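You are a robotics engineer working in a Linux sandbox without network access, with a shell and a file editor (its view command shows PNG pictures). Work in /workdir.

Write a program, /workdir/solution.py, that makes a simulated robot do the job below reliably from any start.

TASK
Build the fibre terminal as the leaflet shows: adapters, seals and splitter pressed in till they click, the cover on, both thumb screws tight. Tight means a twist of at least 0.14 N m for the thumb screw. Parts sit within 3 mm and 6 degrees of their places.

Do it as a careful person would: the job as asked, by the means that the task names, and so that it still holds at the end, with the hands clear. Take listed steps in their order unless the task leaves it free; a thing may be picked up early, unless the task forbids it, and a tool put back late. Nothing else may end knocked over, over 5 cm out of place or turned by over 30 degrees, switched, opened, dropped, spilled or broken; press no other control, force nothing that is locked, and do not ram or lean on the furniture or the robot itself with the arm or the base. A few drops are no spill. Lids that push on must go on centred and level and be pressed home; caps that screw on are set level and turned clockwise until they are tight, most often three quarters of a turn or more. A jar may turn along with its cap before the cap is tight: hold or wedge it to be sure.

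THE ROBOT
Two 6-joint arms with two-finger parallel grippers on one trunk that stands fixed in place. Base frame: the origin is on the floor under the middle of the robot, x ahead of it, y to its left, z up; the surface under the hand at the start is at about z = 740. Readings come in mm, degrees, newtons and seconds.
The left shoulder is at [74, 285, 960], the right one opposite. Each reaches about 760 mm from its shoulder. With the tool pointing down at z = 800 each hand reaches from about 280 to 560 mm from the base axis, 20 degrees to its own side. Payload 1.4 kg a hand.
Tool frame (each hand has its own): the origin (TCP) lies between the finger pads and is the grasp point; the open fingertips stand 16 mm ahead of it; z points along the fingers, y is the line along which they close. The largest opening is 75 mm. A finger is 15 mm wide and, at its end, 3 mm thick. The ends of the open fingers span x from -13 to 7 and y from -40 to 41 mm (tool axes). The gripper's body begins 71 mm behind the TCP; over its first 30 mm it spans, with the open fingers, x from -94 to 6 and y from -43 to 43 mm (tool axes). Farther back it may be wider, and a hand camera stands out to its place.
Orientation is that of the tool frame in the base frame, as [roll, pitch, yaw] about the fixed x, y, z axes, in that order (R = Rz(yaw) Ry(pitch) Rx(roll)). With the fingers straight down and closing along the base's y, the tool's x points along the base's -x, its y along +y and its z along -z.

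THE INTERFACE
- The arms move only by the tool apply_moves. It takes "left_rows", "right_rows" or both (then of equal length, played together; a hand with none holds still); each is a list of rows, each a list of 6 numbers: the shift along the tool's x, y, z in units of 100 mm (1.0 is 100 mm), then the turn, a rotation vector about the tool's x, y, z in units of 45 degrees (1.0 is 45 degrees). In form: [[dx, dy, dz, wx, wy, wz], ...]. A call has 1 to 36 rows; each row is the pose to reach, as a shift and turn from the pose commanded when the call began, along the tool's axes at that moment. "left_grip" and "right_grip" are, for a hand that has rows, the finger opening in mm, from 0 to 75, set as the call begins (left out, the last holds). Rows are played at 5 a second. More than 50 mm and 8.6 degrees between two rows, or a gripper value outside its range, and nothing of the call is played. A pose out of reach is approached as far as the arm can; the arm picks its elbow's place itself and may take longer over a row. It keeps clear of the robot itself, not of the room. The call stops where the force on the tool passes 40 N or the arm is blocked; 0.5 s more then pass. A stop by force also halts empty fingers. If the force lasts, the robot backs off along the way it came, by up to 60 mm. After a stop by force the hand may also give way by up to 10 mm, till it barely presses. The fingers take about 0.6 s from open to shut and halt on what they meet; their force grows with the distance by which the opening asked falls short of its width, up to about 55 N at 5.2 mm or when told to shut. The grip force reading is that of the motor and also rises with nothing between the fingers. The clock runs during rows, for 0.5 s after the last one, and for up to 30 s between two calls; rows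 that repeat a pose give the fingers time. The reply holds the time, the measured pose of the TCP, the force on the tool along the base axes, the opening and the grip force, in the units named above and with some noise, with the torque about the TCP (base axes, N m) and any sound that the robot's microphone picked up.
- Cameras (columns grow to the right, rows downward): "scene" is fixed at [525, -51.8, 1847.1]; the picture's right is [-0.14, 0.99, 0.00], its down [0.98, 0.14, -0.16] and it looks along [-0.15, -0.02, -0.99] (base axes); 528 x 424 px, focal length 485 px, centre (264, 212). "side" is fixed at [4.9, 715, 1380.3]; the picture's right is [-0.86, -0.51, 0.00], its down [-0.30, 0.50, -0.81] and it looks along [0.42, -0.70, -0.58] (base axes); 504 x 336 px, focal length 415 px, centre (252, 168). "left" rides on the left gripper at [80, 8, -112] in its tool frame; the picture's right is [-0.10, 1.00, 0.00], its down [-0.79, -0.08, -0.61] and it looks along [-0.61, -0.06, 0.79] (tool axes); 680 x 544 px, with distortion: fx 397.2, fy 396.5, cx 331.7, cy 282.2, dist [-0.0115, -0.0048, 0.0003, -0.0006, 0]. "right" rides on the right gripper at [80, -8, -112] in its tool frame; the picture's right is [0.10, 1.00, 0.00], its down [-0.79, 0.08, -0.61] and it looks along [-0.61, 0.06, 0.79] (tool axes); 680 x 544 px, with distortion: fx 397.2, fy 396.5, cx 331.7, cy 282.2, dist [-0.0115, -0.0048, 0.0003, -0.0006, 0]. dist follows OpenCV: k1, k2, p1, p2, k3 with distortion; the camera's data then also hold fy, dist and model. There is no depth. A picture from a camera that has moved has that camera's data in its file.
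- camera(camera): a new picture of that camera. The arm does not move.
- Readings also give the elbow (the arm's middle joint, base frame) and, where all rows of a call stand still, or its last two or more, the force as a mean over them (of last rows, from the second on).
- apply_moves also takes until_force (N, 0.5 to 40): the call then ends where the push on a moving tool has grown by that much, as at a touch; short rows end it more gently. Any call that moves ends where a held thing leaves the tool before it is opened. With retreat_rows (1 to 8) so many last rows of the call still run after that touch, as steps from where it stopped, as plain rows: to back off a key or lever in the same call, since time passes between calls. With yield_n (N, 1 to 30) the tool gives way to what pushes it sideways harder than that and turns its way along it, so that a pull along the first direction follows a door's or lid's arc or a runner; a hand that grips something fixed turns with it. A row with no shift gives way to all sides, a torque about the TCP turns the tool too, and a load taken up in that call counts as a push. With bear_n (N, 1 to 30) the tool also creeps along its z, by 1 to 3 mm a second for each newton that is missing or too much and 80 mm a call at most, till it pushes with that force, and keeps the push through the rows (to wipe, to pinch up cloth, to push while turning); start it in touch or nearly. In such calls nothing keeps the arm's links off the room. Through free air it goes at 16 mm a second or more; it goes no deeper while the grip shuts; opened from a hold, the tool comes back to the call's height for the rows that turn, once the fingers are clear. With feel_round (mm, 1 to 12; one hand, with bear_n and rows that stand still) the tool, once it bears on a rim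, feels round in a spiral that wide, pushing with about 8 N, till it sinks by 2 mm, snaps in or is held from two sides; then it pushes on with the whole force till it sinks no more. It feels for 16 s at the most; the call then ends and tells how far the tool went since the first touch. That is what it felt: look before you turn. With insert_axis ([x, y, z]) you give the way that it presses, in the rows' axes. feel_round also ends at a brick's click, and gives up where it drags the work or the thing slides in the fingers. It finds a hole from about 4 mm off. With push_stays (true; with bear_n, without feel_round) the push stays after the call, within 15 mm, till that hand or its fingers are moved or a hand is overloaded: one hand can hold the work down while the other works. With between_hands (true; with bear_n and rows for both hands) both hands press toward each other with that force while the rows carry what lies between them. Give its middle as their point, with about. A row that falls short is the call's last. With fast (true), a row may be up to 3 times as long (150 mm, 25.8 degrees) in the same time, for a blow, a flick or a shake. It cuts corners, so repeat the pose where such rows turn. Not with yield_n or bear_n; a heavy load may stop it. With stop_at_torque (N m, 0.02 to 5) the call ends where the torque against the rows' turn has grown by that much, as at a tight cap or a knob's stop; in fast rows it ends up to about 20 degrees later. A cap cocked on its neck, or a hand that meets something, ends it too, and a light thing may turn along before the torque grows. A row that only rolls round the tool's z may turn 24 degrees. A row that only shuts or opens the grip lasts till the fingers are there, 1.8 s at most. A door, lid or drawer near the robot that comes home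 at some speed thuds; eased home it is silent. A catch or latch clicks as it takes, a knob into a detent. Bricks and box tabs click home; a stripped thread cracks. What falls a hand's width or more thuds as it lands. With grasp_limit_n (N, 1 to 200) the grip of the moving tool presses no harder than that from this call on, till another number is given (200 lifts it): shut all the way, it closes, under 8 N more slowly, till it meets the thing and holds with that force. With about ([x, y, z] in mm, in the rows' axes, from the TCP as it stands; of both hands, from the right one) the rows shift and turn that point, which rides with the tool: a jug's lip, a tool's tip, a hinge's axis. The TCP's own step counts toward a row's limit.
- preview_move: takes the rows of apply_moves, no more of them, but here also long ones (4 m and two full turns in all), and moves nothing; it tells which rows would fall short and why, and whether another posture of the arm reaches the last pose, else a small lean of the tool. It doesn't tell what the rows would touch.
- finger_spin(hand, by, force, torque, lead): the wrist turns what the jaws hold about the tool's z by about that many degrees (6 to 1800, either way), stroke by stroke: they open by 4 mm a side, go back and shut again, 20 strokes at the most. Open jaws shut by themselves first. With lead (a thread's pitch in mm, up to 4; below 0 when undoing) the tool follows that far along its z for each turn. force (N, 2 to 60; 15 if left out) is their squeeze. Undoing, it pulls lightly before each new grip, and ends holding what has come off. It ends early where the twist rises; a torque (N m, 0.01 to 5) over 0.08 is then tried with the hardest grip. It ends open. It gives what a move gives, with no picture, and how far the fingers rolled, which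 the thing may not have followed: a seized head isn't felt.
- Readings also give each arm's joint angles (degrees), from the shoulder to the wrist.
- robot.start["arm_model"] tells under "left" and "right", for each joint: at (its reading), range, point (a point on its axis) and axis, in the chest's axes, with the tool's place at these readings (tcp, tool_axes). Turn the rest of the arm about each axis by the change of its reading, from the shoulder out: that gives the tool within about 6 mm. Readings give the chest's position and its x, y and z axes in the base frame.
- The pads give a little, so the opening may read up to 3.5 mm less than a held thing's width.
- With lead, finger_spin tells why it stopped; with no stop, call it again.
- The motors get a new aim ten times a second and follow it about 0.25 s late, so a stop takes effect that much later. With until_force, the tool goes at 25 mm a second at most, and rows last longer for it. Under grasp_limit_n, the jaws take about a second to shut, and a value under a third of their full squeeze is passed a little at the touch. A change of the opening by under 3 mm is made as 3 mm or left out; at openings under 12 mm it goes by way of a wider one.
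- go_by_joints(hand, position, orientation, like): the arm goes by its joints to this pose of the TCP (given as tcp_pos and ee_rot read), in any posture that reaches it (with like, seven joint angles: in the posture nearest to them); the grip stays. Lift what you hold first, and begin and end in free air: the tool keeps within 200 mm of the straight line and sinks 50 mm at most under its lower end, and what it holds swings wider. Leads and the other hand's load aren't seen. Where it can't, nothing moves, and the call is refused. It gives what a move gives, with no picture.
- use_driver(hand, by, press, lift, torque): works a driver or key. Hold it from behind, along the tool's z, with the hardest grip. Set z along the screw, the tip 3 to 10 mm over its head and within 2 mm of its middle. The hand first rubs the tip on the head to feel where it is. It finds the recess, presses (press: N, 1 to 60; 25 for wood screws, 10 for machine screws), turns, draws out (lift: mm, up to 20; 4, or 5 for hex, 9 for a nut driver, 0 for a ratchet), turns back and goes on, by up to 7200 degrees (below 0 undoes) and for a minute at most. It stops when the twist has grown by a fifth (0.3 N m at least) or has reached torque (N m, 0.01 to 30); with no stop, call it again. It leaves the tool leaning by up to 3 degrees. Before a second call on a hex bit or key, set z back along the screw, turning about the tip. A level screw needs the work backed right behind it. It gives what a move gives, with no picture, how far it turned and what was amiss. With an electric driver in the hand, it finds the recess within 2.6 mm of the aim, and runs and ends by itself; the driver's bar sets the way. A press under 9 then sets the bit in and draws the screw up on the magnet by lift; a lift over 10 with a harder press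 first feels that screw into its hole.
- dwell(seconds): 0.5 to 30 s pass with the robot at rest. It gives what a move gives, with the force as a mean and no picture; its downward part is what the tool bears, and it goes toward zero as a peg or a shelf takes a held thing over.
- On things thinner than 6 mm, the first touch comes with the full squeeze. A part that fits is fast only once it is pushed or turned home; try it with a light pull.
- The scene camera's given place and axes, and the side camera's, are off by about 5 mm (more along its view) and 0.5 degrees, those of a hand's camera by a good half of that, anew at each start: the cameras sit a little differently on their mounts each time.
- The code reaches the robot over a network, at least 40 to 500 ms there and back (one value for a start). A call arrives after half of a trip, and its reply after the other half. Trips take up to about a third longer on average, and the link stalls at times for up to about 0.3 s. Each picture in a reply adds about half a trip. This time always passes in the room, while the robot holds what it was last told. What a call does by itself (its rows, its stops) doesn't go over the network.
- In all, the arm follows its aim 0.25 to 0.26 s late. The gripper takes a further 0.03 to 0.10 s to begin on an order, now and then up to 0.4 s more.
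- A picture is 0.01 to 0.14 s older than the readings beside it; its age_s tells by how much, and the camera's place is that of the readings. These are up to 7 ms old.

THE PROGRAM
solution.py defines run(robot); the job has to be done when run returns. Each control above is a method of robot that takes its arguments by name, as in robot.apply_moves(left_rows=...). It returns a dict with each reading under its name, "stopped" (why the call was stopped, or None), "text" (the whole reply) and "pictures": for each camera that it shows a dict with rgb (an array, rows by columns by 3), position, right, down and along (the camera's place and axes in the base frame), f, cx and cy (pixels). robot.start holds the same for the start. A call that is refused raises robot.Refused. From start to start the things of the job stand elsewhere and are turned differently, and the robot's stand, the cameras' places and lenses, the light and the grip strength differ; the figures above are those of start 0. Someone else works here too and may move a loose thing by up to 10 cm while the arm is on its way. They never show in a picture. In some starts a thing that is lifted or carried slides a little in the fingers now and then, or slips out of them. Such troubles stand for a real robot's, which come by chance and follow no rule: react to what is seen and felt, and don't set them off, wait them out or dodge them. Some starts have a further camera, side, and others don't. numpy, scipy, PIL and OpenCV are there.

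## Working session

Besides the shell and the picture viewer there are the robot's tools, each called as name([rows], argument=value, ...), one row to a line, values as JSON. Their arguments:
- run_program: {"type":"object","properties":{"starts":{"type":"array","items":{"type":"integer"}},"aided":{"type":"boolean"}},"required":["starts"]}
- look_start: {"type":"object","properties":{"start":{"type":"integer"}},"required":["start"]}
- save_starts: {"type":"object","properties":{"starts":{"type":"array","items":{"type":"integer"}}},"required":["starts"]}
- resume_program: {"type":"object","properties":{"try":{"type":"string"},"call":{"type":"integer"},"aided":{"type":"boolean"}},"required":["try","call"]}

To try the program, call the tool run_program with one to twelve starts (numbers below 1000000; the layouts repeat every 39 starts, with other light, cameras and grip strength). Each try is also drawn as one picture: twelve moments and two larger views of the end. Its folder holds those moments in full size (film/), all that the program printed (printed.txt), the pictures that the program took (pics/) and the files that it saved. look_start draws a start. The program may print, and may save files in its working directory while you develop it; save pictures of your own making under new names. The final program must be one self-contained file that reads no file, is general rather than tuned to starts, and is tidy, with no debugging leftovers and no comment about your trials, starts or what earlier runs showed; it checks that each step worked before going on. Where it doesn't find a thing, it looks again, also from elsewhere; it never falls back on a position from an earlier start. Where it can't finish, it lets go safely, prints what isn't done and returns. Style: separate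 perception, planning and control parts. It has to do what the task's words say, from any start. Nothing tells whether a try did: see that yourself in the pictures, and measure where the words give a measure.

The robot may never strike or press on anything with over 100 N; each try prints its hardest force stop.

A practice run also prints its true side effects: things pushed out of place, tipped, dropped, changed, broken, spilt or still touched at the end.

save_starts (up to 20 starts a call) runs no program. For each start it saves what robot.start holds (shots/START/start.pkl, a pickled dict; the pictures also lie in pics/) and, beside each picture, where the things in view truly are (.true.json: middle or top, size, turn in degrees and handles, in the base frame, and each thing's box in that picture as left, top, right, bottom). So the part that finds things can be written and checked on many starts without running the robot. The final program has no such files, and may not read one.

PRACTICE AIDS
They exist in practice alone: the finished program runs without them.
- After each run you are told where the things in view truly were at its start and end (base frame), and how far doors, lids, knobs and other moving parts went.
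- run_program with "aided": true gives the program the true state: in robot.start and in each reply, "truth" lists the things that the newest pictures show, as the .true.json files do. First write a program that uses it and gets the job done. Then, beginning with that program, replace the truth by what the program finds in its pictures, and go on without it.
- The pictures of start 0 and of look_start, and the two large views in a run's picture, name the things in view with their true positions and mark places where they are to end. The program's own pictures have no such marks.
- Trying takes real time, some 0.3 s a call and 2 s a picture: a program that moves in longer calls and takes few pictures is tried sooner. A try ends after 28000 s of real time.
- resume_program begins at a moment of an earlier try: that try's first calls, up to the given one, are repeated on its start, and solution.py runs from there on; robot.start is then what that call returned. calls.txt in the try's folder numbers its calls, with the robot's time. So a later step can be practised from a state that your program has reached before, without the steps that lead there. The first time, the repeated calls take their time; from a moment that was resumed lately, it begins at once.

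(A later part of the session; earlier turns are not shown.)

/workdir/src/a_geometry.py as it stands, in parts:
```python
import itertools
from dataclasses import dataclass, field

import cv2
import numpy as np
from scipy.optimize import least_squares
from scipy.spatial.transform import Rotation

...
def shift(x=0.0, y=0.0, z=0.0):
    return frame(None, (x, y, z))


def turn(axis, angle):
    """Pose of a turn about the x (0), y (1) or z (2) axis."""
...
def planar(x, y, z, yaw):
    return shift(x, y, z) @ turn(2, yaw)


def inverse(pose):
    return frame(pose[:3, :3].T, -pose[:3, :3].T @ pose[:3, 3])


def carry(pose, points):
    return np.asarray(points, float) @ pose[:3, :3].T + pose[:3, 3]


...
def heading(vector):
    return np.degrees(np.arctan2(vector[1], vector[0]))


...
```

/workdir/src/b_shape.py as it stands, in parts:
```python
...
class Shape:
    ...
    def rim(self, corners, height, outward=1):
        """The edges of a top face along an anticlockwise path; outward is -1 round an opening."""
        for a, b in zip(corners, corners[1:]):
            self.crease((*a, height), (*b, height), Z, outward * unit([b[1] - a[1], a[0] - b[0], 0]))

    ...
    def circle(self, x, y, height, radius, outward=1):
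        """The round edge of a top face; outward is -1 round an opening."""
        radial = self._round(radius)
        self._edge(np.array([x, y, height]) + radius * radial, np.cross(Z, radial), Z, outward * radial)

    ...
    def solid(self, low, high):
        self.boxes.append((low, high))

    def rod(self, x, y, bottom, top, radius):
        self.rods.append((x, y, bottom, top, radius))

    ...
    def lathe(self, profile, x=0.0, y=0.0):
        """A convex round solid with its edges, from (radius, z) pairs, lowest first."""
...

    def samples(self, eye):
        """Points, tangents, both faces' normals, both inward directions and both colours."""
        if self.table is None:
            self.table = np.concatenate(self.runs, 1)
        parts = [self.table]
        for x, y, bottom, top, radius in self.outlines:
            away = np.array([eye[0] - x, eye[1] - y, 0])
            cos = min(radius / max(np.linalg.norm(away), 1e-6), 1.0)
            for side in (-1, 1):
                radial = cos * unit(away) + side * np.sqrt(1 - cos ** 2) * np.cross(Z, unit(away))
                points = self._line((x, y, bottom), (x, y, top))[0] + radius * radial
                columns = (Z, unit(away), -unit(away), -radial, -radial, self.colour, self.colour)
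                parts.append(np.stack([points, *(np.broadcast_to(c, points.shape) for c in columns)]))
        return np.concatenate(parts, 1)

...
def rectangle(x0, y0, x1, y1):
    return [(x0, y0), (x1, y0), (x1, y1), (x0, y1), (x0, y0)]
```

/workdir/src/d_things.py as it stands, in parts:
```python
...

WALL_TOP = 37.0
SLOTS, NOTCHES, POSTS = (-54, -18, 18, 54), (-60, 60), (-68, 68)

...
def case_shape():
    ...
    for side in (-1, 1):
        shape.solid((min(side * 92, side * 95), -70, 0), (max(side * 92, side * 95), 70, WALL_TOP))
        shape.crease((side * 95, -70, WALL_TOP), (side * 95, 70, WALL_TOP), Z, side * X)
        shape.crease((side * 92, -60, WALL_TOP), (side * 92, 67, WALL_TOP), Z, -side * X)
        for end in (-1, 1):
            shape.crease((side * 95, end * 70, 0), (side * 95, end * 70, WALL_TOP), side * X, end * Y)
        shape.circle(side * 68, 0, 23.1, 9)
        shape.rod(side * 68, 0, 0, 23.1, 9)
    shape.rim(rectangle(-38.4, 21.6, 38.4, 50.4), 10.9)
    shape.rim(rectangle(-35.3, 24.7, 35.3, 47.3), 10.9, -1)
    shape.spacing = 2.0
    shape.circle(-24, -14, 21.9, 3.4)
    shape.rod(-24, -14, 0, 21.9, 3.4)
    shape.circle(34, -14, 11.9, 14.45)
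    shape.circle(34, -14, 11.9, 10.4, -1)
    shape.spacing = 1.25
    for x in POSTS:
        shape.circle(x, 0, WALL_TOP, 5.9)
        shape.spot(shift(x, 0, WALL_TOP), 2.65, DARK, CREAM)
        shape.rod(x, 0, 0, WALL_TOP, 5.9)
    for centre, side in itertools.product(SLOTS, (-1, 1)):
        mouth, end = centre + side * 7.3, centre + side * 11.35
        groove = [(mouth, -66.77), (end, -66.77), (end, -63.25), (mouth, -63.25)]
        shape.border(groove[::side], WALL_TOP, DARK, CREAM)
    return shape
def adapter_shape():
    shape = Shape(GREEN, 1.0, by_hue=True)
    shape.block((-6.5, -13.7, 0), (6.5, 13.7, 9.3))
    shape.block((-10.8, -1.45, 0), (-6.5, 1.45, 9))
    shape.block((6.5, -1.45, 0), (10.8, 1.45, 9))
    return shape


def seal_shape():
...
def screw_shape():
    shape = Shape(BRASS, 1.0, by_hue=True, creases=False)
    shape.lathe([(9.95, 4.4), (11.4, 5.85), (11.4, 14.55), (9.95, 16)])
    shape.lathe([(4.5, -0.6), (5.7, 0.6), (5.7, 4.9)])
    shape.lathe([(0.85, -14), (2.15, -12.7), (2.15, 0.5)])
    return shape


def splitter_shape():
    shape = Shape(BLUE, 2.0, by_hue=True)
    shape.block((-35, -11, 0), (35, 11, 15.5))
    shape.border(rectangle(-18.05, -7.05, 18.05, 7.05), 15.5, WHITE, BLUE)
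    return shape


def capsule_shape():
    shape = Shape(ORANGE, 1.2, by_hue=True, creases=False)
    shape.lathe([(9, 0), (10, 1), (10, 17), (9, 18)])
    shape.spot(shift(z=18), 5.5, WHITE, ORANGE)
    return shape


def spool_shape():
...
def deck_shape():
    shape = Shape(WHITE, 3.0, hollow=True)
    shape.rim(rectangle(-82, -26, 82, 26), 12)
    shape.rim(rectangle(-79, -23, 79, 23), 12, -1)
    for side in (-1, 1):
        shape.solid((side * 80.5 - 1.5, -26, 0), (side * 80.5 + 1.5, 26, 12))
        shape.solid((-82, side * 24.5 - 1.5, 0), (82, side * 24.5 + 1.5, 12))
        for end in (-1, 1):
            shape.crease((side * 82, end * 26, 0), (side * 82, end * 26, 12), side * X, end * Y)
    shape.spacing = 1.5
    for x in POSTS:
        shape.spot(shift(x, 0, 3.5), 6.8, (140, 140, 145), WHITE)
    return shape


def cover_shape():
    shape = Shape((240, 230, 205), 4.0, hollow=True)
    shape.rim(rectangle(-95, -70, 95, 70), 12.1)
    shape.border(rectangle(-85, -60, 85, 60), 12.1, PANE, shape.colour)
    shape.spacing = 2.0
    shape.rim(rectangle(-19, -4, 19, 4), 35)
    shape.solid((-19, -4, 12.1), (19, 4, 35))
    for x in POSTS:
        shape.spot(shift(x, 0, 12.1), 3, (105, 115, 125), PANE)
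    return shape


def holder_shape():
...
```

View /workdir/tmp/a.png

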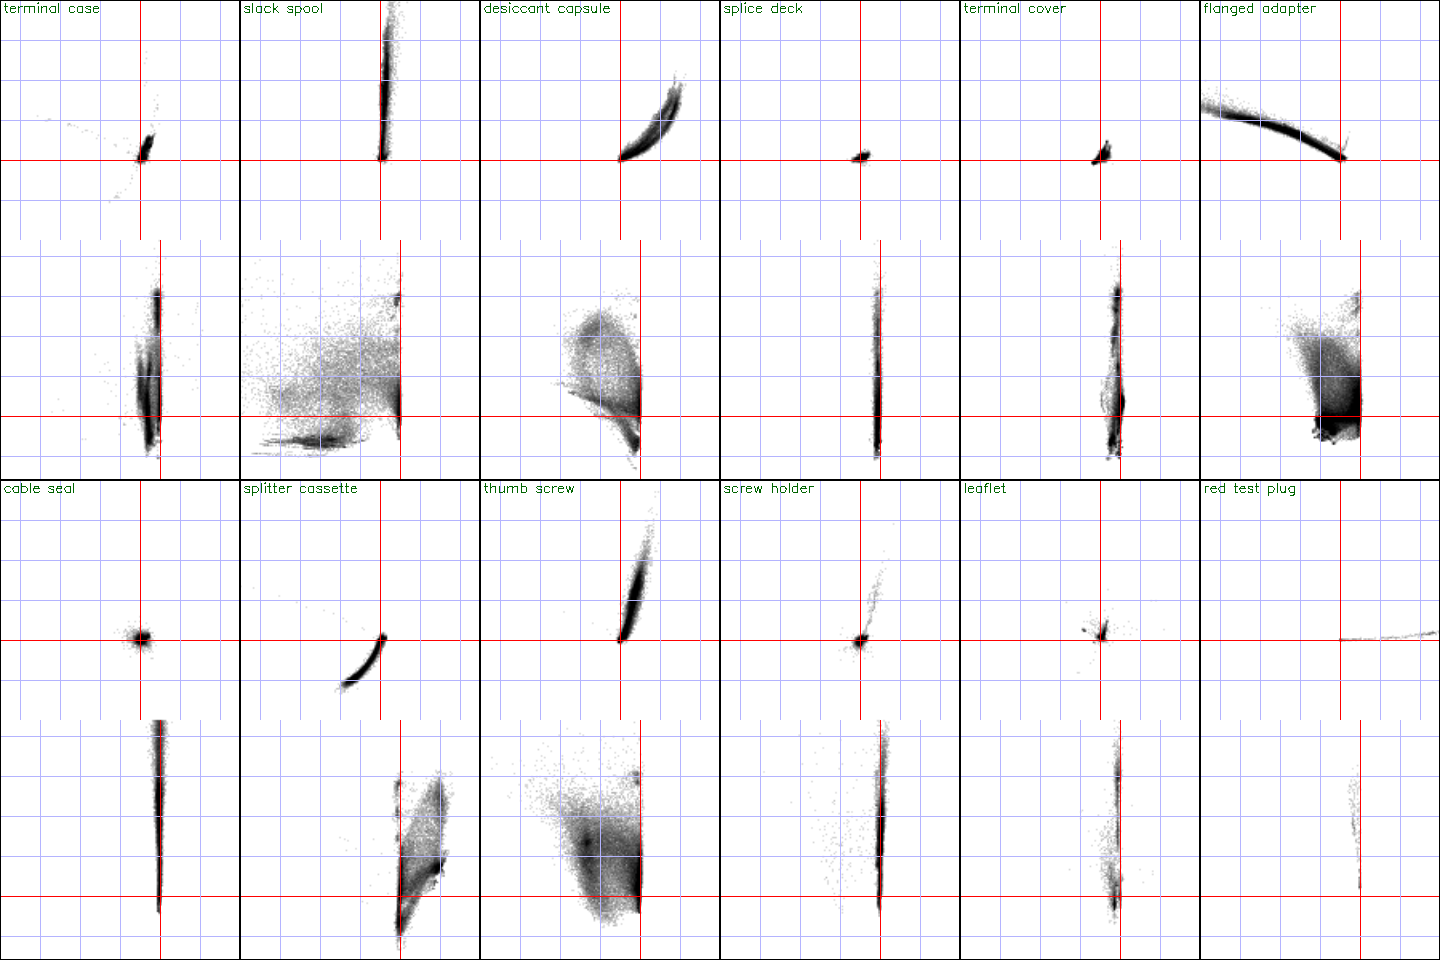

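```bash
cd /workdir && df -h . | tail -1 && cp -r src src_old && python3 - <<'E'
import re
p='src/a_geometry.py';s=open(p).read()
s=s.replace("from dataclasses import dataclass, field\n","from dataclasses import dataclass, replace\nfrom functools import cached_property\n").replace("from scipy.optimize import least_squares\n","")
s+='''

def corners(low, high):
    return np.array(list(itertools.product(*zip(low, high))), float)


def lattice(low, high, spacing):
    """Points that fill a box, at most `spacing` apart."""
    ticks = [np.linspace(a, b, int(np.ceil(abs(b - a) / spacing)) + 1) for a, b in zip(low, high)]
    return np.stack(np.meshgrid(*ticks, indexing="ij"), -1).reshape(-1, len(ticks))


def turns(count):
    """A stack of this many evenly spaced turns about z."""
    return np.array([turn(2, 360 * k / count) for k in range(count)])
'''
open(p,'w').write(s)
p='src/b_shape.py';s=open(p).read()
s=s.replace('''    def samples(self, eye):''','''    @cached_property
    def hulls(self):
        """The corners of each solid."""
        ring = turns(12)[:, :3, 0]
        drums = [np.concatenate([[x, y, z] + radius * ring for z in (bottom, top)])
                 for x, y, bottom, top, radius in self.rods]
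        return [corners(*box) for box in self.boxes] + drums

    def samples(self, eye):''')
open(p,'w').write(s)
p='src/d_things.py';s=open(p).read()
s=s.replace('''WALL_TOP = 37.0
''','''WALL_TOP, CASE_FLOOR = 37.0, 4.0
''')
s=s.replace('''    shape.rim(rectangle(-38.4, 21.6, 38.4, 50.4), 10.9)
''','''    shape.solid((-95, -70, 0), (95, 70, CASE_FLOOR))
    shape.solid((-38.4, 21.6, 0), (38.4, 50.4, 10.9))
    shape.rim(rectangle(-38.4, 21.6, 38.4, 50.4), 10.9)
''')
s=s.replace('''    shape.circle(34, -14, 11.9, 10.4, -1)
''','''    shape.circle(34, -14, 11.9, 10.4, -1)
    shape.rod(34, -14, 0, 11.9, 14.45)
''')
s=s.replace('''    shape.lathe([(9.95, 4.4), (11.4, 5.85), (11.4, 14.55), (9.95, 16)])
    shape.lathe([(4.5, -0.6), (5.7, 0.6), (5.7, 4.9)])
    shape.lathe([(0.85, -14), (2.15, -12.7), (2.15, 0.5)])
''','''    shape.lathe([(9.95, 18.4), (11.4, 19.85), (11.4, 28.55), (9.95, 30)])
    shape.lathe([(4.5, 13.4), (5.7, 14.6), (5.7, 18.9)])
    shape.lathe([(0.85, 0), (2.15, 1.3), (2.15, 14.5)])
''')
s=s.replace('''    shape.rim(rectangle(-79, -23, 79, 23), 12, -1)
''','''    shape.rim(rectangle(-79, -23, 79, 23), 12, -1)
    shape.solid((-82, -26, 0), (82, 26, 3.5))
''')
s=s.replace('''    shape.solid((-19, -4, 12.1), (19, 4, 35))
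''','''    shape.solid((-19, -4, 12.1), (19, 4, 35))
    shape.solid((-22, -7, 12.1), (22, 7, 31))
    shape.solid((-95, -70, 0), (95, 70, 12.1))
''')
s+='''

@dataclass(frozen=True)
class Rest:
    """A way for a thing to lie: rolled about its x, with its middle this high, alike after 360 / twins degrees."""
    roll: int
    height: float
    twins: int
    stable: bool = True


class Kind:
    """A kind of thing. Its first rest is the upright one; area is that of its paint, seen from anywhere."""

    def __init__(self, name, count, shape, paint, area, *rests):
        self.name, self.count, self.shape, self.paint, self.area, self.rests = name, count, shape, paint, area, rests
        points = np.concatenate(shape.hulls)
        self.low, self.high = points.min(0), points.max(0)
        self.large = self.high[0] > 40

    def lying(self, rest):
        """The thing's pose over the spot where it lies."""
        return shift(z=rest.height) @ turn(0, rest.roll) @ shift(z=-self.rests[0].height)


CASE = Kind("case", 1, case_shape(), "cream", None, Rest(0, 20, 1))
COVER = Kind("cover", 1, cover_shape(), "frame", None, Rest(0, 11, 2))
DECK = Kind("deck", 1, deck_shape(), "white", None, Rest(0, 9, 2))
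HOLDER = Kind("holder", 1, holder_shape(), "black", None, Rest(0, 3, 2))
ADAPTER = Kind("adapter", 4, adapter_shape(), "green", (130, 800), Rest(0, 4.65, 2))
SEAL = Kind("seal", 2, seal_shape(), "black", (130, 800), Rest(0, 8.2, 2), Rest(90, 6.65, 1), Rest(180, 8.25, 2))
CAPSULE = Kind("capsule", 1, capsule_shape(), "orange", (100, 700), Rest(0, 9, 24), Rest(90, 10, 1), Rest(180, 9, 24))
SPOOL = Kind("spool", 1, spool_shape(), "yellow", (450, 2200), Rest(0, 9, 24))
SPLITTER = Kind("splitter", 1, splitter_shape(), "blue", (350, 2600),
                Rest(0, 7.75, 2), Rest(90, 11, 1), Rest(180, 7.75, 2))
SCREW = Kind("screw", 2, screw_shape(), "brass", (100, 750),
             Rest(0, 24.2, 24, stable=False), Rest(90, 10.7, 1), Rest(180, 5.8, 24))
LOOSE_KINDS = (COVER, DECK, HOLDER, ADAPTER, SEAL, CAPSULE, SPOOL, SPLITTER, SCREW)


@dataclass(eq=False)
class Thing:
    """A thing on a spot: a level frame under its middle. Doubt is in mm; quality is that of its last fit."""
    kind: Kind
    rest: Rest
    spot: np.ndarray
    doubt: float = 0.0
    quality: float = 1.0

    @property
    def pose(self):
        return self.spot @ self.kind.lying(self.rest)

    @property
    def middle(self):
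        return carry(self.spot, (0, 0, self.rest.height))

    @property
    def hulls(self):
        return [carry(self.pose, hull) for hull in self.kind.shape.hulls]

    def at(self, pose):
        """The same thing on the spot that belongs to this pose."""
        spot = pose @ inverse(self.kind.lying(self.rest))
        x, y, z = carry(spot, (0, 0, self.rest.height))
        return replace(self, spot=planar(x, y, z - self.rest.height, heading(spot[:3, 0])))
'''
open(p,'w').write(s)
E
grep -n "cover" -A12 dev/models.py | head -40
```

```text
/dev/vda        252G  2.7G   79G   4% /
102:def build_cover(p,a=None):
103-    s=Shape((240,230,205),4.0,hollow=True);l,w=p['l'],p['w']
104-    s.rim(rectangle(-l,-w,l,w),p['h']);s.border(rectangle(-p['ix'],p['iy0'],p['ix'],p['iy1']),p['h'],PANE,(240,230,205))
105-    s.spacing=2.0;s.rim(rectangle(-p['gl'],-p['gw'],p['gl'],p['gw']),p['gh']);s.solid((-p['gl'],-p['gw'],p['h']),(p['gl'],p['gw'],p['gh']))
106-    for sd in (-1,1): s.spot(shift(sd*p['hx'],0,p['h']),p['hr'],(105,115,125),PANE)
107-    return s
108-HOLD=dict(l=45,w=16,h=3,bx=26,br=8,bh=18.7,hr=2.9)
109-def build_hold(p,a=None):
110-    s=Shape((62,62,66),2.0);s.block((-p['l'],-p['w'],0),(p['l'],p['w'],p['h']))
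111-    for sd in (-1,1):
112-        s.lathe([(p['br'],p['h']),(p['br'],p['bh'])],sd*p['bx']);s.spot(shift(sd*p['bx'],0,p['bh']),p['hr'],(20,20,20),(62,62,66))
113-    return s
114:PARTS={'flanged adapter':(build_ada,ADA),'cable seal':(build_seal,SEAL),'thumb screw':(build_screw,SCREW),'splitter cassette':(build_spl,SPL),'desiccant capsule':(build_cap,CAP),'slack spool':(build_spool,SPOOL),'splice deck':(build_deck,DECK),'terminal cover':(build_cover,COVER),'screw holder':(build_hold,HOLD)}
115-def truth_poses(t):
116-    x,y,z=t['centre'];n=t['name']
117-    if n=='cable seal': return [planar(x,y,746.5,t['yaw'])@turn(0,a)@shift(z=-8) for a in (90,-90)]
118-    if n=='thumb screw': return [planar(x,y,750.5,t['yaw']+b)@turn(0,90)@shift(z=-1) for b in (0,)]
119-    return [planar(x,y,740,t['yaw'])]
```

```bash
cd /workdir; ls; ls src dev; wc -l src/* dev/*
```

```text
dev
pics
runs
shots
solution.py
src
src_old
start0
tmp
tools_common.py
dev:
__pycache__
base.py
load.py
models.py
pfit.py
rig.py
viz.py

src:
a_geometry.py
b_shape.py
c_edges.py
d_things.py
e_kinematics.py
f_calibration.py
g_sight.py
h_arm.py
    117 src/a_geometry.py
    142 src/b_shape.py
    209 src/c_edges.py
    236 src/d_things.py
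     69 src/e_kinematics.py
    126 src/f_calibration.py
     30 src/g_sight.py
    132 src/h_arm.py
      0 dev/__pycache__
     65 dev/base.py
      5 dev/load.py
    119 dev/models.py
     43 dev/pfit.py
    155 dev/rig.py
     26 dev/viz.py
   1474 total
```

```bash
cd /workdir; cat src/a_geometry.py src/b_shape.py src/c_edges.py
```

```text
import itertools
from dataclasses import dataclass, replace
from functools import cached_property

import cv2
import numpy as np
from scipy.spatial.transform import Rotation

# =============================================================================
# Geometry. Poses are 4 x 4 matrices, in mm; angles are in degrees.
# =============================================================================

X, Y, Z = np.eye(3)


def unit(v):
    v = np.asarray(v, float)
    return v / np.maximum(np.linalg.norm(v, axis=-1, keepdims=True), 1e-12)


def frame(rotation=None, origin=(0, 0, 0)):
    pose = np.eye(4)
    if rotation is not None:
        pose[:3, :3] = rotation
    pose[:3, 3] = origin
    return pose


def shift(x=0.0, y=0.0, z=0.0):
    return frame(None, (x, y, z))


def turn(axis, angle):
    """Pose of a turn about the x (0), y (1) or z (2) axis."""
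    c, s = np.cos(np.radians(angle)), np.sin(np.radians(angle))
    i, j = (axis + 1) % 3, (axis + 2) % 3
    pose = np.eye(4)
    pose[i, i], pose[i, j], pose[j, i], pose[j, j] = c, -s, s, c
    return pose


def planar(x, y, z, yaw):
    return shift(x, y, z) @ turn(2, yaw)


def inverse(pose):
    return frame(pose[:3, :3].T, -pose[:3, :3].T @ pose[:3, 3])


def carry(pose, points):
    return np.asarray(points, float) @ pose[:3, :3].T + pose[:3, 3]


def from_twist(twist):
    """Pose from three shifts and a rotation vector."""
    return frame(cv2.Rodrigues(np.radians(np.asarray(twist[3:], float)))[0], twist[:3])


def to_twist(pose):
    return np.r_[pose[:3, 3], Rotation.from_matrix(pose[:3, :3]).as_rotvec(degrees=True)]


def twist_map(pose):
    """Matrix that takes a small twist in the frame `pose` into the parent frame."""
    rot, p = pose[:3, :3], pose[:3, 3]
    lever = np.radians(np.cross(p, rot.T).T)
    return np.block([[rot, lever], [np.zeros((3, 3)), rot]])


def spread(sigmas, about=None):
    """Covariance of a twist with these deviations, given in the frame `about`."""
    cov = np.diag(np.square(np.asarray(sigmas, float)))
    if about is None:
        return cov
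    jac = twist_map(about)
    return jac @ cov @ jac.T


def blend(a, b, share):
    return a @ from_twist(to_twist(inverse(a) @ b) * share)


def gap(a, b):
    """Distance and angle between two poses."""
    twist = to_twist(inverse(a) @ b)
    return np.linalg.norm(twist[:3]), np.linalg.norm(twist[3:])


def heading(vector):
    return np.degrees(np.arctan2(vector[1], vector[0]))


def wrap(angle, period=360.0):
    return (angle + period / 2) % period - period / 2


def angle_between(a, b):
    return np.degrees(np.arccos(np.clip(unit(a) @ unit(b), -1, 1)))


def raised(pose, height):
    return shift(z=height) @ pose


def corners(low, high):
    return np.array(list(itertools.product(*zip(low, high))), float)


def lattice(low, high, spacing):
    """Points that fill a box, at most `spacing` apart."""
    ticks = [np.linspace(a, b, int(np.ceil(abs(b - a) / spacing)) + 1) for a, b in zip(low, high)]
    return np.stack(np.meshgrid(*ticks, indexing="ij"), -1).reshape(-1, len(ticks))


def turns(count):
    """A stack of this many evenly spaced turns about z."""
    return np.array([turn(2, 360 * k / count) for k in range(count)])
# =============================================================================
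# Shapes: edges to look for, and the solids that hide them
# =============================================================================

TABLE_COLOUR = (145, 148, 156)


class Shape:
    """Edge samples of a thing in its own frame.

    by_hue: only changes of hue count. creases: edges between two faces in view count.
    hollow: edges that are seen against the thing's own inside count.
    """

    def __init__(self, colour, spacing, by_hue=False, creases=True, hollow=False):
        self.colour, self.spacing = colour, spacing
        self.by_hue, self.creases, self.hollow = by_hue, creases, hollow
        self.runs, self.boxes, self.rods, self.outlines = [], [], [], []
        self.table = None

    def _add(self, points, *columns):
        columns = [np.broadcast_to(np.asarray(c, float), points.shape) for c in columns]
        self.runs.append(np.stack([points, *columns]))

    def _edge(self, points, tangents, normal_a, normal_b):
        cos = np.sum(normal_a * normal_b, -1, keepdims=True)
        self._add(points, tangents, normal_a, normal_b, unit(cos * normal_a - normal_b),
                  unit(cos * normal_b - normal_a), self.colour, self.colour)

    def _line(self, start, end):
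        start, end = np.array(start, float), np.array(end, float)
        count = max(1, round(np.linalg.norm(end - start) / self.spacing))
        return start + np.outer((np.arange(count) + 0.5) / count, end - start), unit(end - start)

    def _round(self, radius):
        count = 4 * max(3, round(radius * 1.6 / self.spacing))
        angles = (np.arange(count) + 0.5) * 2 * np.pi / count
        return np.c_[np.cos(angles), np.sin(angles), np.zeros(count)]

    def crease(self, start, end, normal_a, normal_b):
        """A straight convex edge between two faces."""
        self._edge(*self._line(start, end), unit(normal_a), unit(normal_b))

    def rim(self, corners, height, outward=1):
        """The edges of a top face along an anticlockwise path; outward is -1 round an opening."""
        for a, b in zip(corners, corners[1:]):
            self.crease((*a, height), (*b, height), Z, outward * unit([b[1] - a[1], a[0] - b[0], 0]))

    def border(self, corners, height, inside, outside):
        """A change of colour on a top face, round an anticlockwise path."""
        for a, b in zip(corners, corners[1:]):
            points, tangent = self._line((*a, height), (*b, height))
            self._add(points, tangent, Z, Z, np.cross(Z, tangent), -np.cross(Z, tangent), inside, outside)

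    def circle(self, x, y, height, radius, outward=1):
        """The round edge of a top face; outward is -1 round an opening."""
        radial = self._round(radius)
        self._edge(np.array([x, y, height]) + radius * radial, np.cross(Z, radial), Z, outward * radial)

    def spot(self, face, radius, inside, outside):
        """A round change of colour about the z axis of the frame `face`."""
        radial, normal = self._round(radius) @ face[:3, :3].T, face[:3, 2]
        self._add(face[:3, 3] + radius * radial, np.cross(normal, radial), normal, normal,
                  -radial, radial, inside, outside)

    def solid(self, low, high):
        self.boxes.append((low, high))

    def rod(self, x, y, bottom, top, radius):
        self.rods.append((x, y, bottom, top, radius))

    def prism(self, layers):
        """A convex solid with its edges, from upright rectangles (z, x0, y0, x1, y1), lowest first."""
        rings = [np.array([(*corner, z) for corner in rectangle(*box)], float) for z, *box in layers]
        sides = [unit(np.cross(low[1:] - low[:-1], high[:-1] - low[:-1])) for low, high in zip(rings, rings[1:])]
        faces = [np.tile(-Z, (4, 1)), *sides, np.tile(Z, (4, 1))]
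        for level, k in itertools.product(range(len(rings)), range(4)):
            self.crease(rings[level][k], rings[level][k + 1], faces[level + 1][k], faces[level][k])
            if level:
                self.crease(rings[level - 1][k], rings[level][k], faces[level][k], faces[level][k - 1])
        self.solid(np.min(rings, (0, 1)), np.max(rings, (0, 1)))

    def block(self, low, high):
        self.prism([(z, *low[:2], *high[:2]) for z in (low[2], high[2])])

    def lathe(self, profile, x=0.0, y=0.0):
        """A convex round solid with its edges, from (radius, z) pairs, lowest first."""
        slopes = [(0, -1), *((b[1] - a[1], a[0] - b[0]) for a, b in zip(profile, profile[1:])), (0, 1)]
        for (radius, z), below, above in zip(profile, slopes, slopes[1:]):
            radial = self._round(radius)
            normals = [unit(out * radial + up * Z) for out, up in (above, below)]
            self._edge(np.array([x, y, z]) + radius * radial, np.cross(Z, radial), *normals)
        for (radius, bottom), (next_radius, top) in zip(profile, profile[1:]):
            self.rod(x, y, bottom, top, min(radius, next_radius))
            if radius == next_radius:
                self.outlines.append((x, y, bottom, top, radius))

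    @cached_property
    def hulls(self):
        """The corners of each solid."""
        ring = turns(12)[:, :3, 0]
        drums = [np.concatenate([[x, y, z] + radius * ring for z in (bottom, top)])
                 for x, y, bottom, top, radius in self.rods]
        return [corners(*box) for box in self.boxes] + drums

    def samples(self, eye):
        """Points, tangents, both faces' normals, both inward directions and both colours."""
        if self.table is None:
            self.table = np.concatenate(self.runs, 1)
        parts = [self.table]
        for x, y, bottom, top, radius in self.outlines:
            away = np.array([eye[0] - x, eye[1] - y, 0])
            cos = min(radius / max(np.linalg.norm(away), 1e-6), 1.0)
            for side in (-1, 1):
                radial = cos * unit(away) + side * np.sqrt(1 - cos ** 2) * np.cross(Z, unit(away))
                points = self._line((x, y, bottom), (x, y, top))[0] + radius * radial
                columns = (Z, unit(away), -unit(away), -radial, -radial, self.colour, self.colour)
                parts.append(np.stack([points, *(np.broadcast_to(c, points.shape) for c in columns)]))
        return np.concatenate(parts, 1)

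    def blocks(self, points, rays, skin=0.25):
        """Which rays from these points run into the shape's own solids."""
        rays = np.where(np.abs(rays) < 1e-6, 1e-6, rays)
        hit = np.zeros(len(points), bool)
        if self.boxes:
            boxes = np.array(self.boxes, float)
            a = (boxes[:, 0] + skin - points[:, None]) / rays[:, None]
            b = (boxes[:, 1] - skin - points[:, None]) / rays[:, None]
            hit |= np.any(np.maximum(np.minimum(a, b).max(2), 1.0) < np.maximum(a, b).min(2), 1)
        for x, y, bottom, top, radius in self.rods:
            offset, flat = points[:, :2] - [x, y], np.sum(rays[:, :2] ** 2, 1)
            nearest = -np.sum(offset * rays[:, :2], 1) / flat
            inside = nearest ** 2 - (np.sum(offset ** 2, 1) - (radius - skin) ** 2) / flat
            half = np.sqrt(np.maximum(inside, 0))
            a, b = (bottom + skin - points[:, 2]) / rays[:, 2], (top - skin - points[:, 2]) / rays[:, 2]
            enter = np.maximum(np.maximum(nearest - half, np.minimum(a, b)), 1.0)
            hit |= enter < np.minimum(nearest + half, np.maximum(a, b))
        return hit


def rectangle(x0, y0, x1, y1):
    return [(x0, y0), (x1, y0), (x1, y1), (x0, y1), (x0, y0)]
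# =============================================================================
# Perception: fitting edge models to pictures
# =============================================================================


class View:
    """One picture with its lens, and a mask of what the hand hides in it."""

    def __init__(self, picture):
        self.rgb = np.asarray(picture["rgb"], np.float32)
        self.smooth = cv2.GaussianBlur(self.rgb, (0, 0), 0.6)
        self.focal = np.array([picture["f"], picture.get("fy", picture["f"])], float)
        self.centre = np.array([picture["cx"], picture["cy"]], float) - 0.5
        self.lens = np.array(picture.get("dist", np.zeros(5)), float)
        axes = np.column_stack([picture["right"], picture["down"], picture["along"]])
        u, _, vt = np.linalg.svd(axes)
        self.read_pose = frame(u @ vt, picture["position"])
        self.pose = self.read_pose
        self.hidden = np.zeros(self.rgb.shape[:2], np.uint8)

    def project(self, points):
        """Pixels of points given in the camera's frame."""
        xy = points[..., :2] / np.maximum(points[..., 2:], 1.0)
        x, y = xy[..., 0], xy[..., 1]
        r2 = np.minimum(x * x + y * y, 3.0)
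        k1, k2, p1, p2, k3 = self.lens
        radial = 1 + r2 * (k1 + r2 * (k2 + r2 * k3))
        bent = np.stack([x * radial + 2 * p1 * x * y + p2 * (r2 + 2 * x * x),
                         y * radial + p1 * (r2 + 2 * y * y) + 2 * p2 * x * y], -1)
        return bent * self.focal + self.centre

    def pixels(self, points):
        """Pixels of points given in the base frame."""
        return self.project(carry(inverse(self.pose), points))

    def on_level(self, pixels, height):
        """Where the rays through these pixels meet a level plane."""
        matrix = np.array([[self.focal[0], 0, self.centre[0]], [0, self.focal[1], self.centre[1]], [0, 0, 1]])
        flat = cv2.undistortPoints(np.asarray(pixels, float).reshape(-1, 1, 2), matrix, self.lens)[:, 0]
        rays = np.c_[flat, np.ones(len(flat))] @ self.pose[:3, :3].T
        reach = (height - self.pose[2, 3]) / np.minimum(rays[:, 2], -1e-3)
        return self.pose[:3, 3] + rays * reach[:, None]

    def hide(self, points, border=3, mask=None):
        """Mask the convex outline of points given in the camera's frame."""
        mask = self.hidden if mask is None else mask
        hull = cv2.convexHull(np.clip(self.project(points), -3000, 3000).round().astype(np.int32))
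        cv2.fillConvexPoly(mask, hull, 1)
        if border:
            cv2.polylines(mask, [hull], True, 1, 2 * border + 1)

    def shows(self, pixels, mask=None, border=4):
        mask = self.hidden if mask is None else mask
        rows, cols = mask.shape
        inside = np.all((pixels >= border) & (pixels < [cols - border, rows - border]), -1)
        at = np.clip(pixels.round().astype(int), 0, [cols - 1, rows - 1])
        return inside & (mask[at[..., 1], at[..., 0]] == 0)

    def colours(self, pixels):
        grid = np.asarray(pixels, np.float32).reshape(len(pixels), -1, 2)
        found = cv2.remap(self.smooth, grid, None, cv2.INTER_LINEAR, borderMode=cv2.BORDER_REPLICATE)
        return found.reshape(*np.shape(pixels)[:-1], 3)


@dataclass
class Edges:
    """Edge samples of a shape as one camera sees them."""
    points: np.ndarray
    tangents: np.ndarray
    inward: np.ndarray
    contrast: np.ndarray
    index: np.ndarray

    def only(self, keep):
        return Edges(*(a[keep] for a in (self.points, self.tangents, self.inward, self.contrast, self.index)))

    def in_picture(self, view, pose):
        """Points in the camera's frame, their pixels, and the normals toward each edge's own face."""
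        points = carry(pose, self.points)
        pixels = view.project(points)
        along = unit(view.project(points + 0.2 * self.tangents @ pose[:3, :3].T) - pixels)
        normals = np.c_[-along[:, 1], along[:, 0]]
        side = view.project(points + 0.2 * self.inward @ pose[:3, :3].T) - pixels
        return points, pixels, normals * np.where(np.sum(side * normals, 1) < 0, -1, 1)[:, None]


def visible_edges(view, shape, pose, mask=None):
    """The edges of `shape` at `pose` (in the camera's frame) that show, with the colour step due at each."""
    eye = inverse(pose)[:3, 3]
    up = pose[:3, :3].T @ view.pose[2, :3]
    points, tangents, normal_a, normal_b, inward_a, inward_b, colour_a, colour_b = shape.samples(eye)
    sight = unit(eye - points)
    facing_a, facing_b = np.sum(normal_a * sight, 1), np.sum(normal_b * sight, 1)
    front_a, front_b = facing_a > 0, facing_b > 0
    lit_a = colour_a * (0.68 + 0.32 * normal_a @ up)[:, None]
    lit_b = colour_b * (0.68 + 0.32 * normal_b @ up)[:, None]
    own = np.where(front_a[:, None], lit_a, lit_b)
    other = np.where((front_a & front_b)[:, None], lit_b, TABLE_COLOUR)
    inward = np.where(front_a[:, None], inward_a, inward_b)
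    step = own - other
    if shape.by_hue:
        step -= step.mean(1, keepdims=True)
    grazing = front_a & front_b & (np.minimum(facing_a, facing_b) < 0.12)
    keep = (front_a | front_b) & ~grazing & (np.linalg.norm(step, axis=1) > 7)
    if not shape.creases:
        keep &= (front_a != front_b) | np.all(normal_a == normal_b, 1)
    keep &= np.abs(np.sum(tangents * sight, 1)) < 0.95
    in_camera = carry(pose, points)
    keep &= (in_camera[:, 2] > 30) & view.shows(view.project(in_camera), mask)
    keep[keep] = ~shape.blocks(points[keep], sight[keep])
    if not shape.hollow:
        outline = keep & (front_a != front_b)
        keep[outline] = ~shape.blocks(points[outline], -sight[outline])
    return Edges(points, tangents, inward, unit(step), np.arange(len(points))).only(keep)


def edge_responses(view, pixels, normals, contrast, offsets):
    """Strength of the due colour step at offsets along each normal, in [0, 1), and its raw size."""
    along = np.c_[normals[:, 1], -normals[:, 0]]
    line = pixels[:, None] + offsets[None, :, None] * normals[:, None]
    colours = sum(view.colours(line + k * along[:, None]) for k in (-1.2, 0, 1.2)) / 3
    slope = np.gradient(np.einsum("nkc,nc->nk", colours, contrast), offsets, axis=1)
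    relative = np.maximum(slope, 0) / (colours.mean(2) + 25)
    return relative / (relative + 0.025), slope


def match_edges(view, pixels, normals, contrast, reach):
    """Offset along each normal to the likeliest edge within `reach` pixels, and its strength."""
    offsets = np.arange(-np.ceil(reach) - 1, np.ceil(reach) + 1.1, 0.5)
    strength, slope = edge_responses(view, pixels, normals, contrast, offsets)
    peak = (slope[:, 1:-1] >= slope[:, :-2]) & (slope[:, 1:-1] > slope[:, 2:])
    nearness = np.exp(-0.5 * (offsets[1:-1] / (0.6 * reach + 0.5)) ** 2)
    merit = peak * strength[:, 1:-1] ** 2 * nearness
    best, rows = merit.argmax(1) + 1, np.arange(len(pixels))
    before, at, after = (slope[rows, best + k] for k in (-1, 0, 1))
    fine = np.clip(0.5 * (before - after) / np.minimum(before - 2 * at + after, -1e-6), -0.5, 0.5)
    return offsets[best] + 0.5 * fine, np.where(merit.max(1) > 0, strength[rows, best], 0)


def edge_jacobian(view, pose, edges, points, normals):
    """How far each edge moves along its normal per unit of the shape's own twist."""
    lens = np.c_[normals * view.focal, -np.sum(normals * view.focal * points[:, :2], 1) / points[:, 2]]
    by_shift = (lens / points[:, 2:]) @ pose[:3, :3]
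    return np.c_[by_shift, np.radians(np.cross(edges.points, by_shift))]


@dataclass
class Fit:
    pose: np.ndarray
    cov: np.ndarray
    quality: float
    count: int


def refine(view, shape, start, prior, cov, reaches=(4, 2.5, 1.5, 1.5), mask=None):
    """Pull the shape's pose from `start` onto the picture's edges, held by the prior and its covariance."""
    pose, belief = start, np.linalg.inv(cov)
    for reach in reaches:
        edges = visible_edges(view, shape, pose, mask)
        if len(edges.points) < 12:
            return Fit(prior, cov, 0.0, 0)
        _, pixels, normals = edges.in_picture(view, pose)
        offsets, strength = match_edges(view, pixels, normals, edges.contrast, reach)
        found = pixels + offsets[:, None] * normals
        noise = 0.35 * np.sqrt(max(len(pixels) / 25, 1))
        for _ in range(4):
            points = carry(pose, edges.points)
            miss = np.sum((found - view.project(points)) * normals, 1)
            weight = strength ** 2 / (1 + (miss / (0.35 * reach)) ** 2) / noise ** 2
            jac = edge_jacobian(view, pose, edges, points, normals)
            info = jac.T @ (jac * weight[:, None]) + belief
            pull = jac.T @ (weight * miss) - belief @ to_twist(inverse(prior) @ pose)
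            pose = pose @ from_twist(np.linalg.solve(info, pull))
    quality = np.mean(np.minimum(strength / 0.5, 1) * np.exp(-0.5 * (miss / 0.8) ** 2))
    return Fit(pose, np.linalg.inv(info), float(quality), len(miss))


def slide(view, shape, pose, reach, mask=None, keep=1):
    """The best few poses that shift the shape in the picture by up to `reach` pixels, with their scores."""
    edges = visible_edges(view, shape, pose, mask)
    if len(edges.points) < 12:
        return []
    edges = edges.only(np.linspace(0, len(edges.points) - 1, min(len(edges.points), 220)).astype(int))
    _, pixels, normals = edges.in_picture(view, pose)
    span = int(np.ceil(reach * 1.42)) + 1
    strength, _ = edge_responses(view, pixels, normals, edges.contrast, np.arange(-span, span + 1.0))
    strength = cv2.dilate(strength.astype(np.float32), np.ones((1, 3), np.uint8))
    steps = np.arange(-reach, reach + 0.1, 1.0 if reach < 15 else 2.0)
    moves = np.stack(np.meshgrid(steps, steps), -1)
    across = (moves @ normals.T).round().astype(int) + span
    score = strength[np.arange(len(pixels)), across].mean(-1).astype(np.float32)
    tops = np.argwhere(score >= cv2.dilate(score, np.ones((5, 5), np.uint8)))
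    tops = sorted(map(tuple, tops), key=lambda at: -score[at])[:keep]
    middle = carry(pose, edges.points.mean(0))
    found = []
    for at in tops:
        target = middle + np.r_[moves[at] / view.focal * middle[2], 0]
        swing = np.degrees(np.cross(unit(middle), unit(target)))
        found.append((float(score[at]), from_twist(np.r_[0, 0, 0, swing]) @ pose))
    return found


def search(view, shape, guesses, cov, reach, mask=None, tries=3):
    """Best fit from any of the guessed poses, each of which may be `reach` pixels off."""
    starts = [(score, pose, guess) for guess in guesses
              for score, pose in slide(view, shape, guess, reach, mask, tries)]
    starts.sort(key=lambda start: -start[0])
    fits = [refine(view, shape, pose, guess, cov, (6, 4, 2.5, 1.5, 1.5), mask) for _, pose, guess in starts[:tries]]
    return max(fits, key=lambda fit: fit.quality, default=Fit(guesses[0], cov, 0.0, 0))
```

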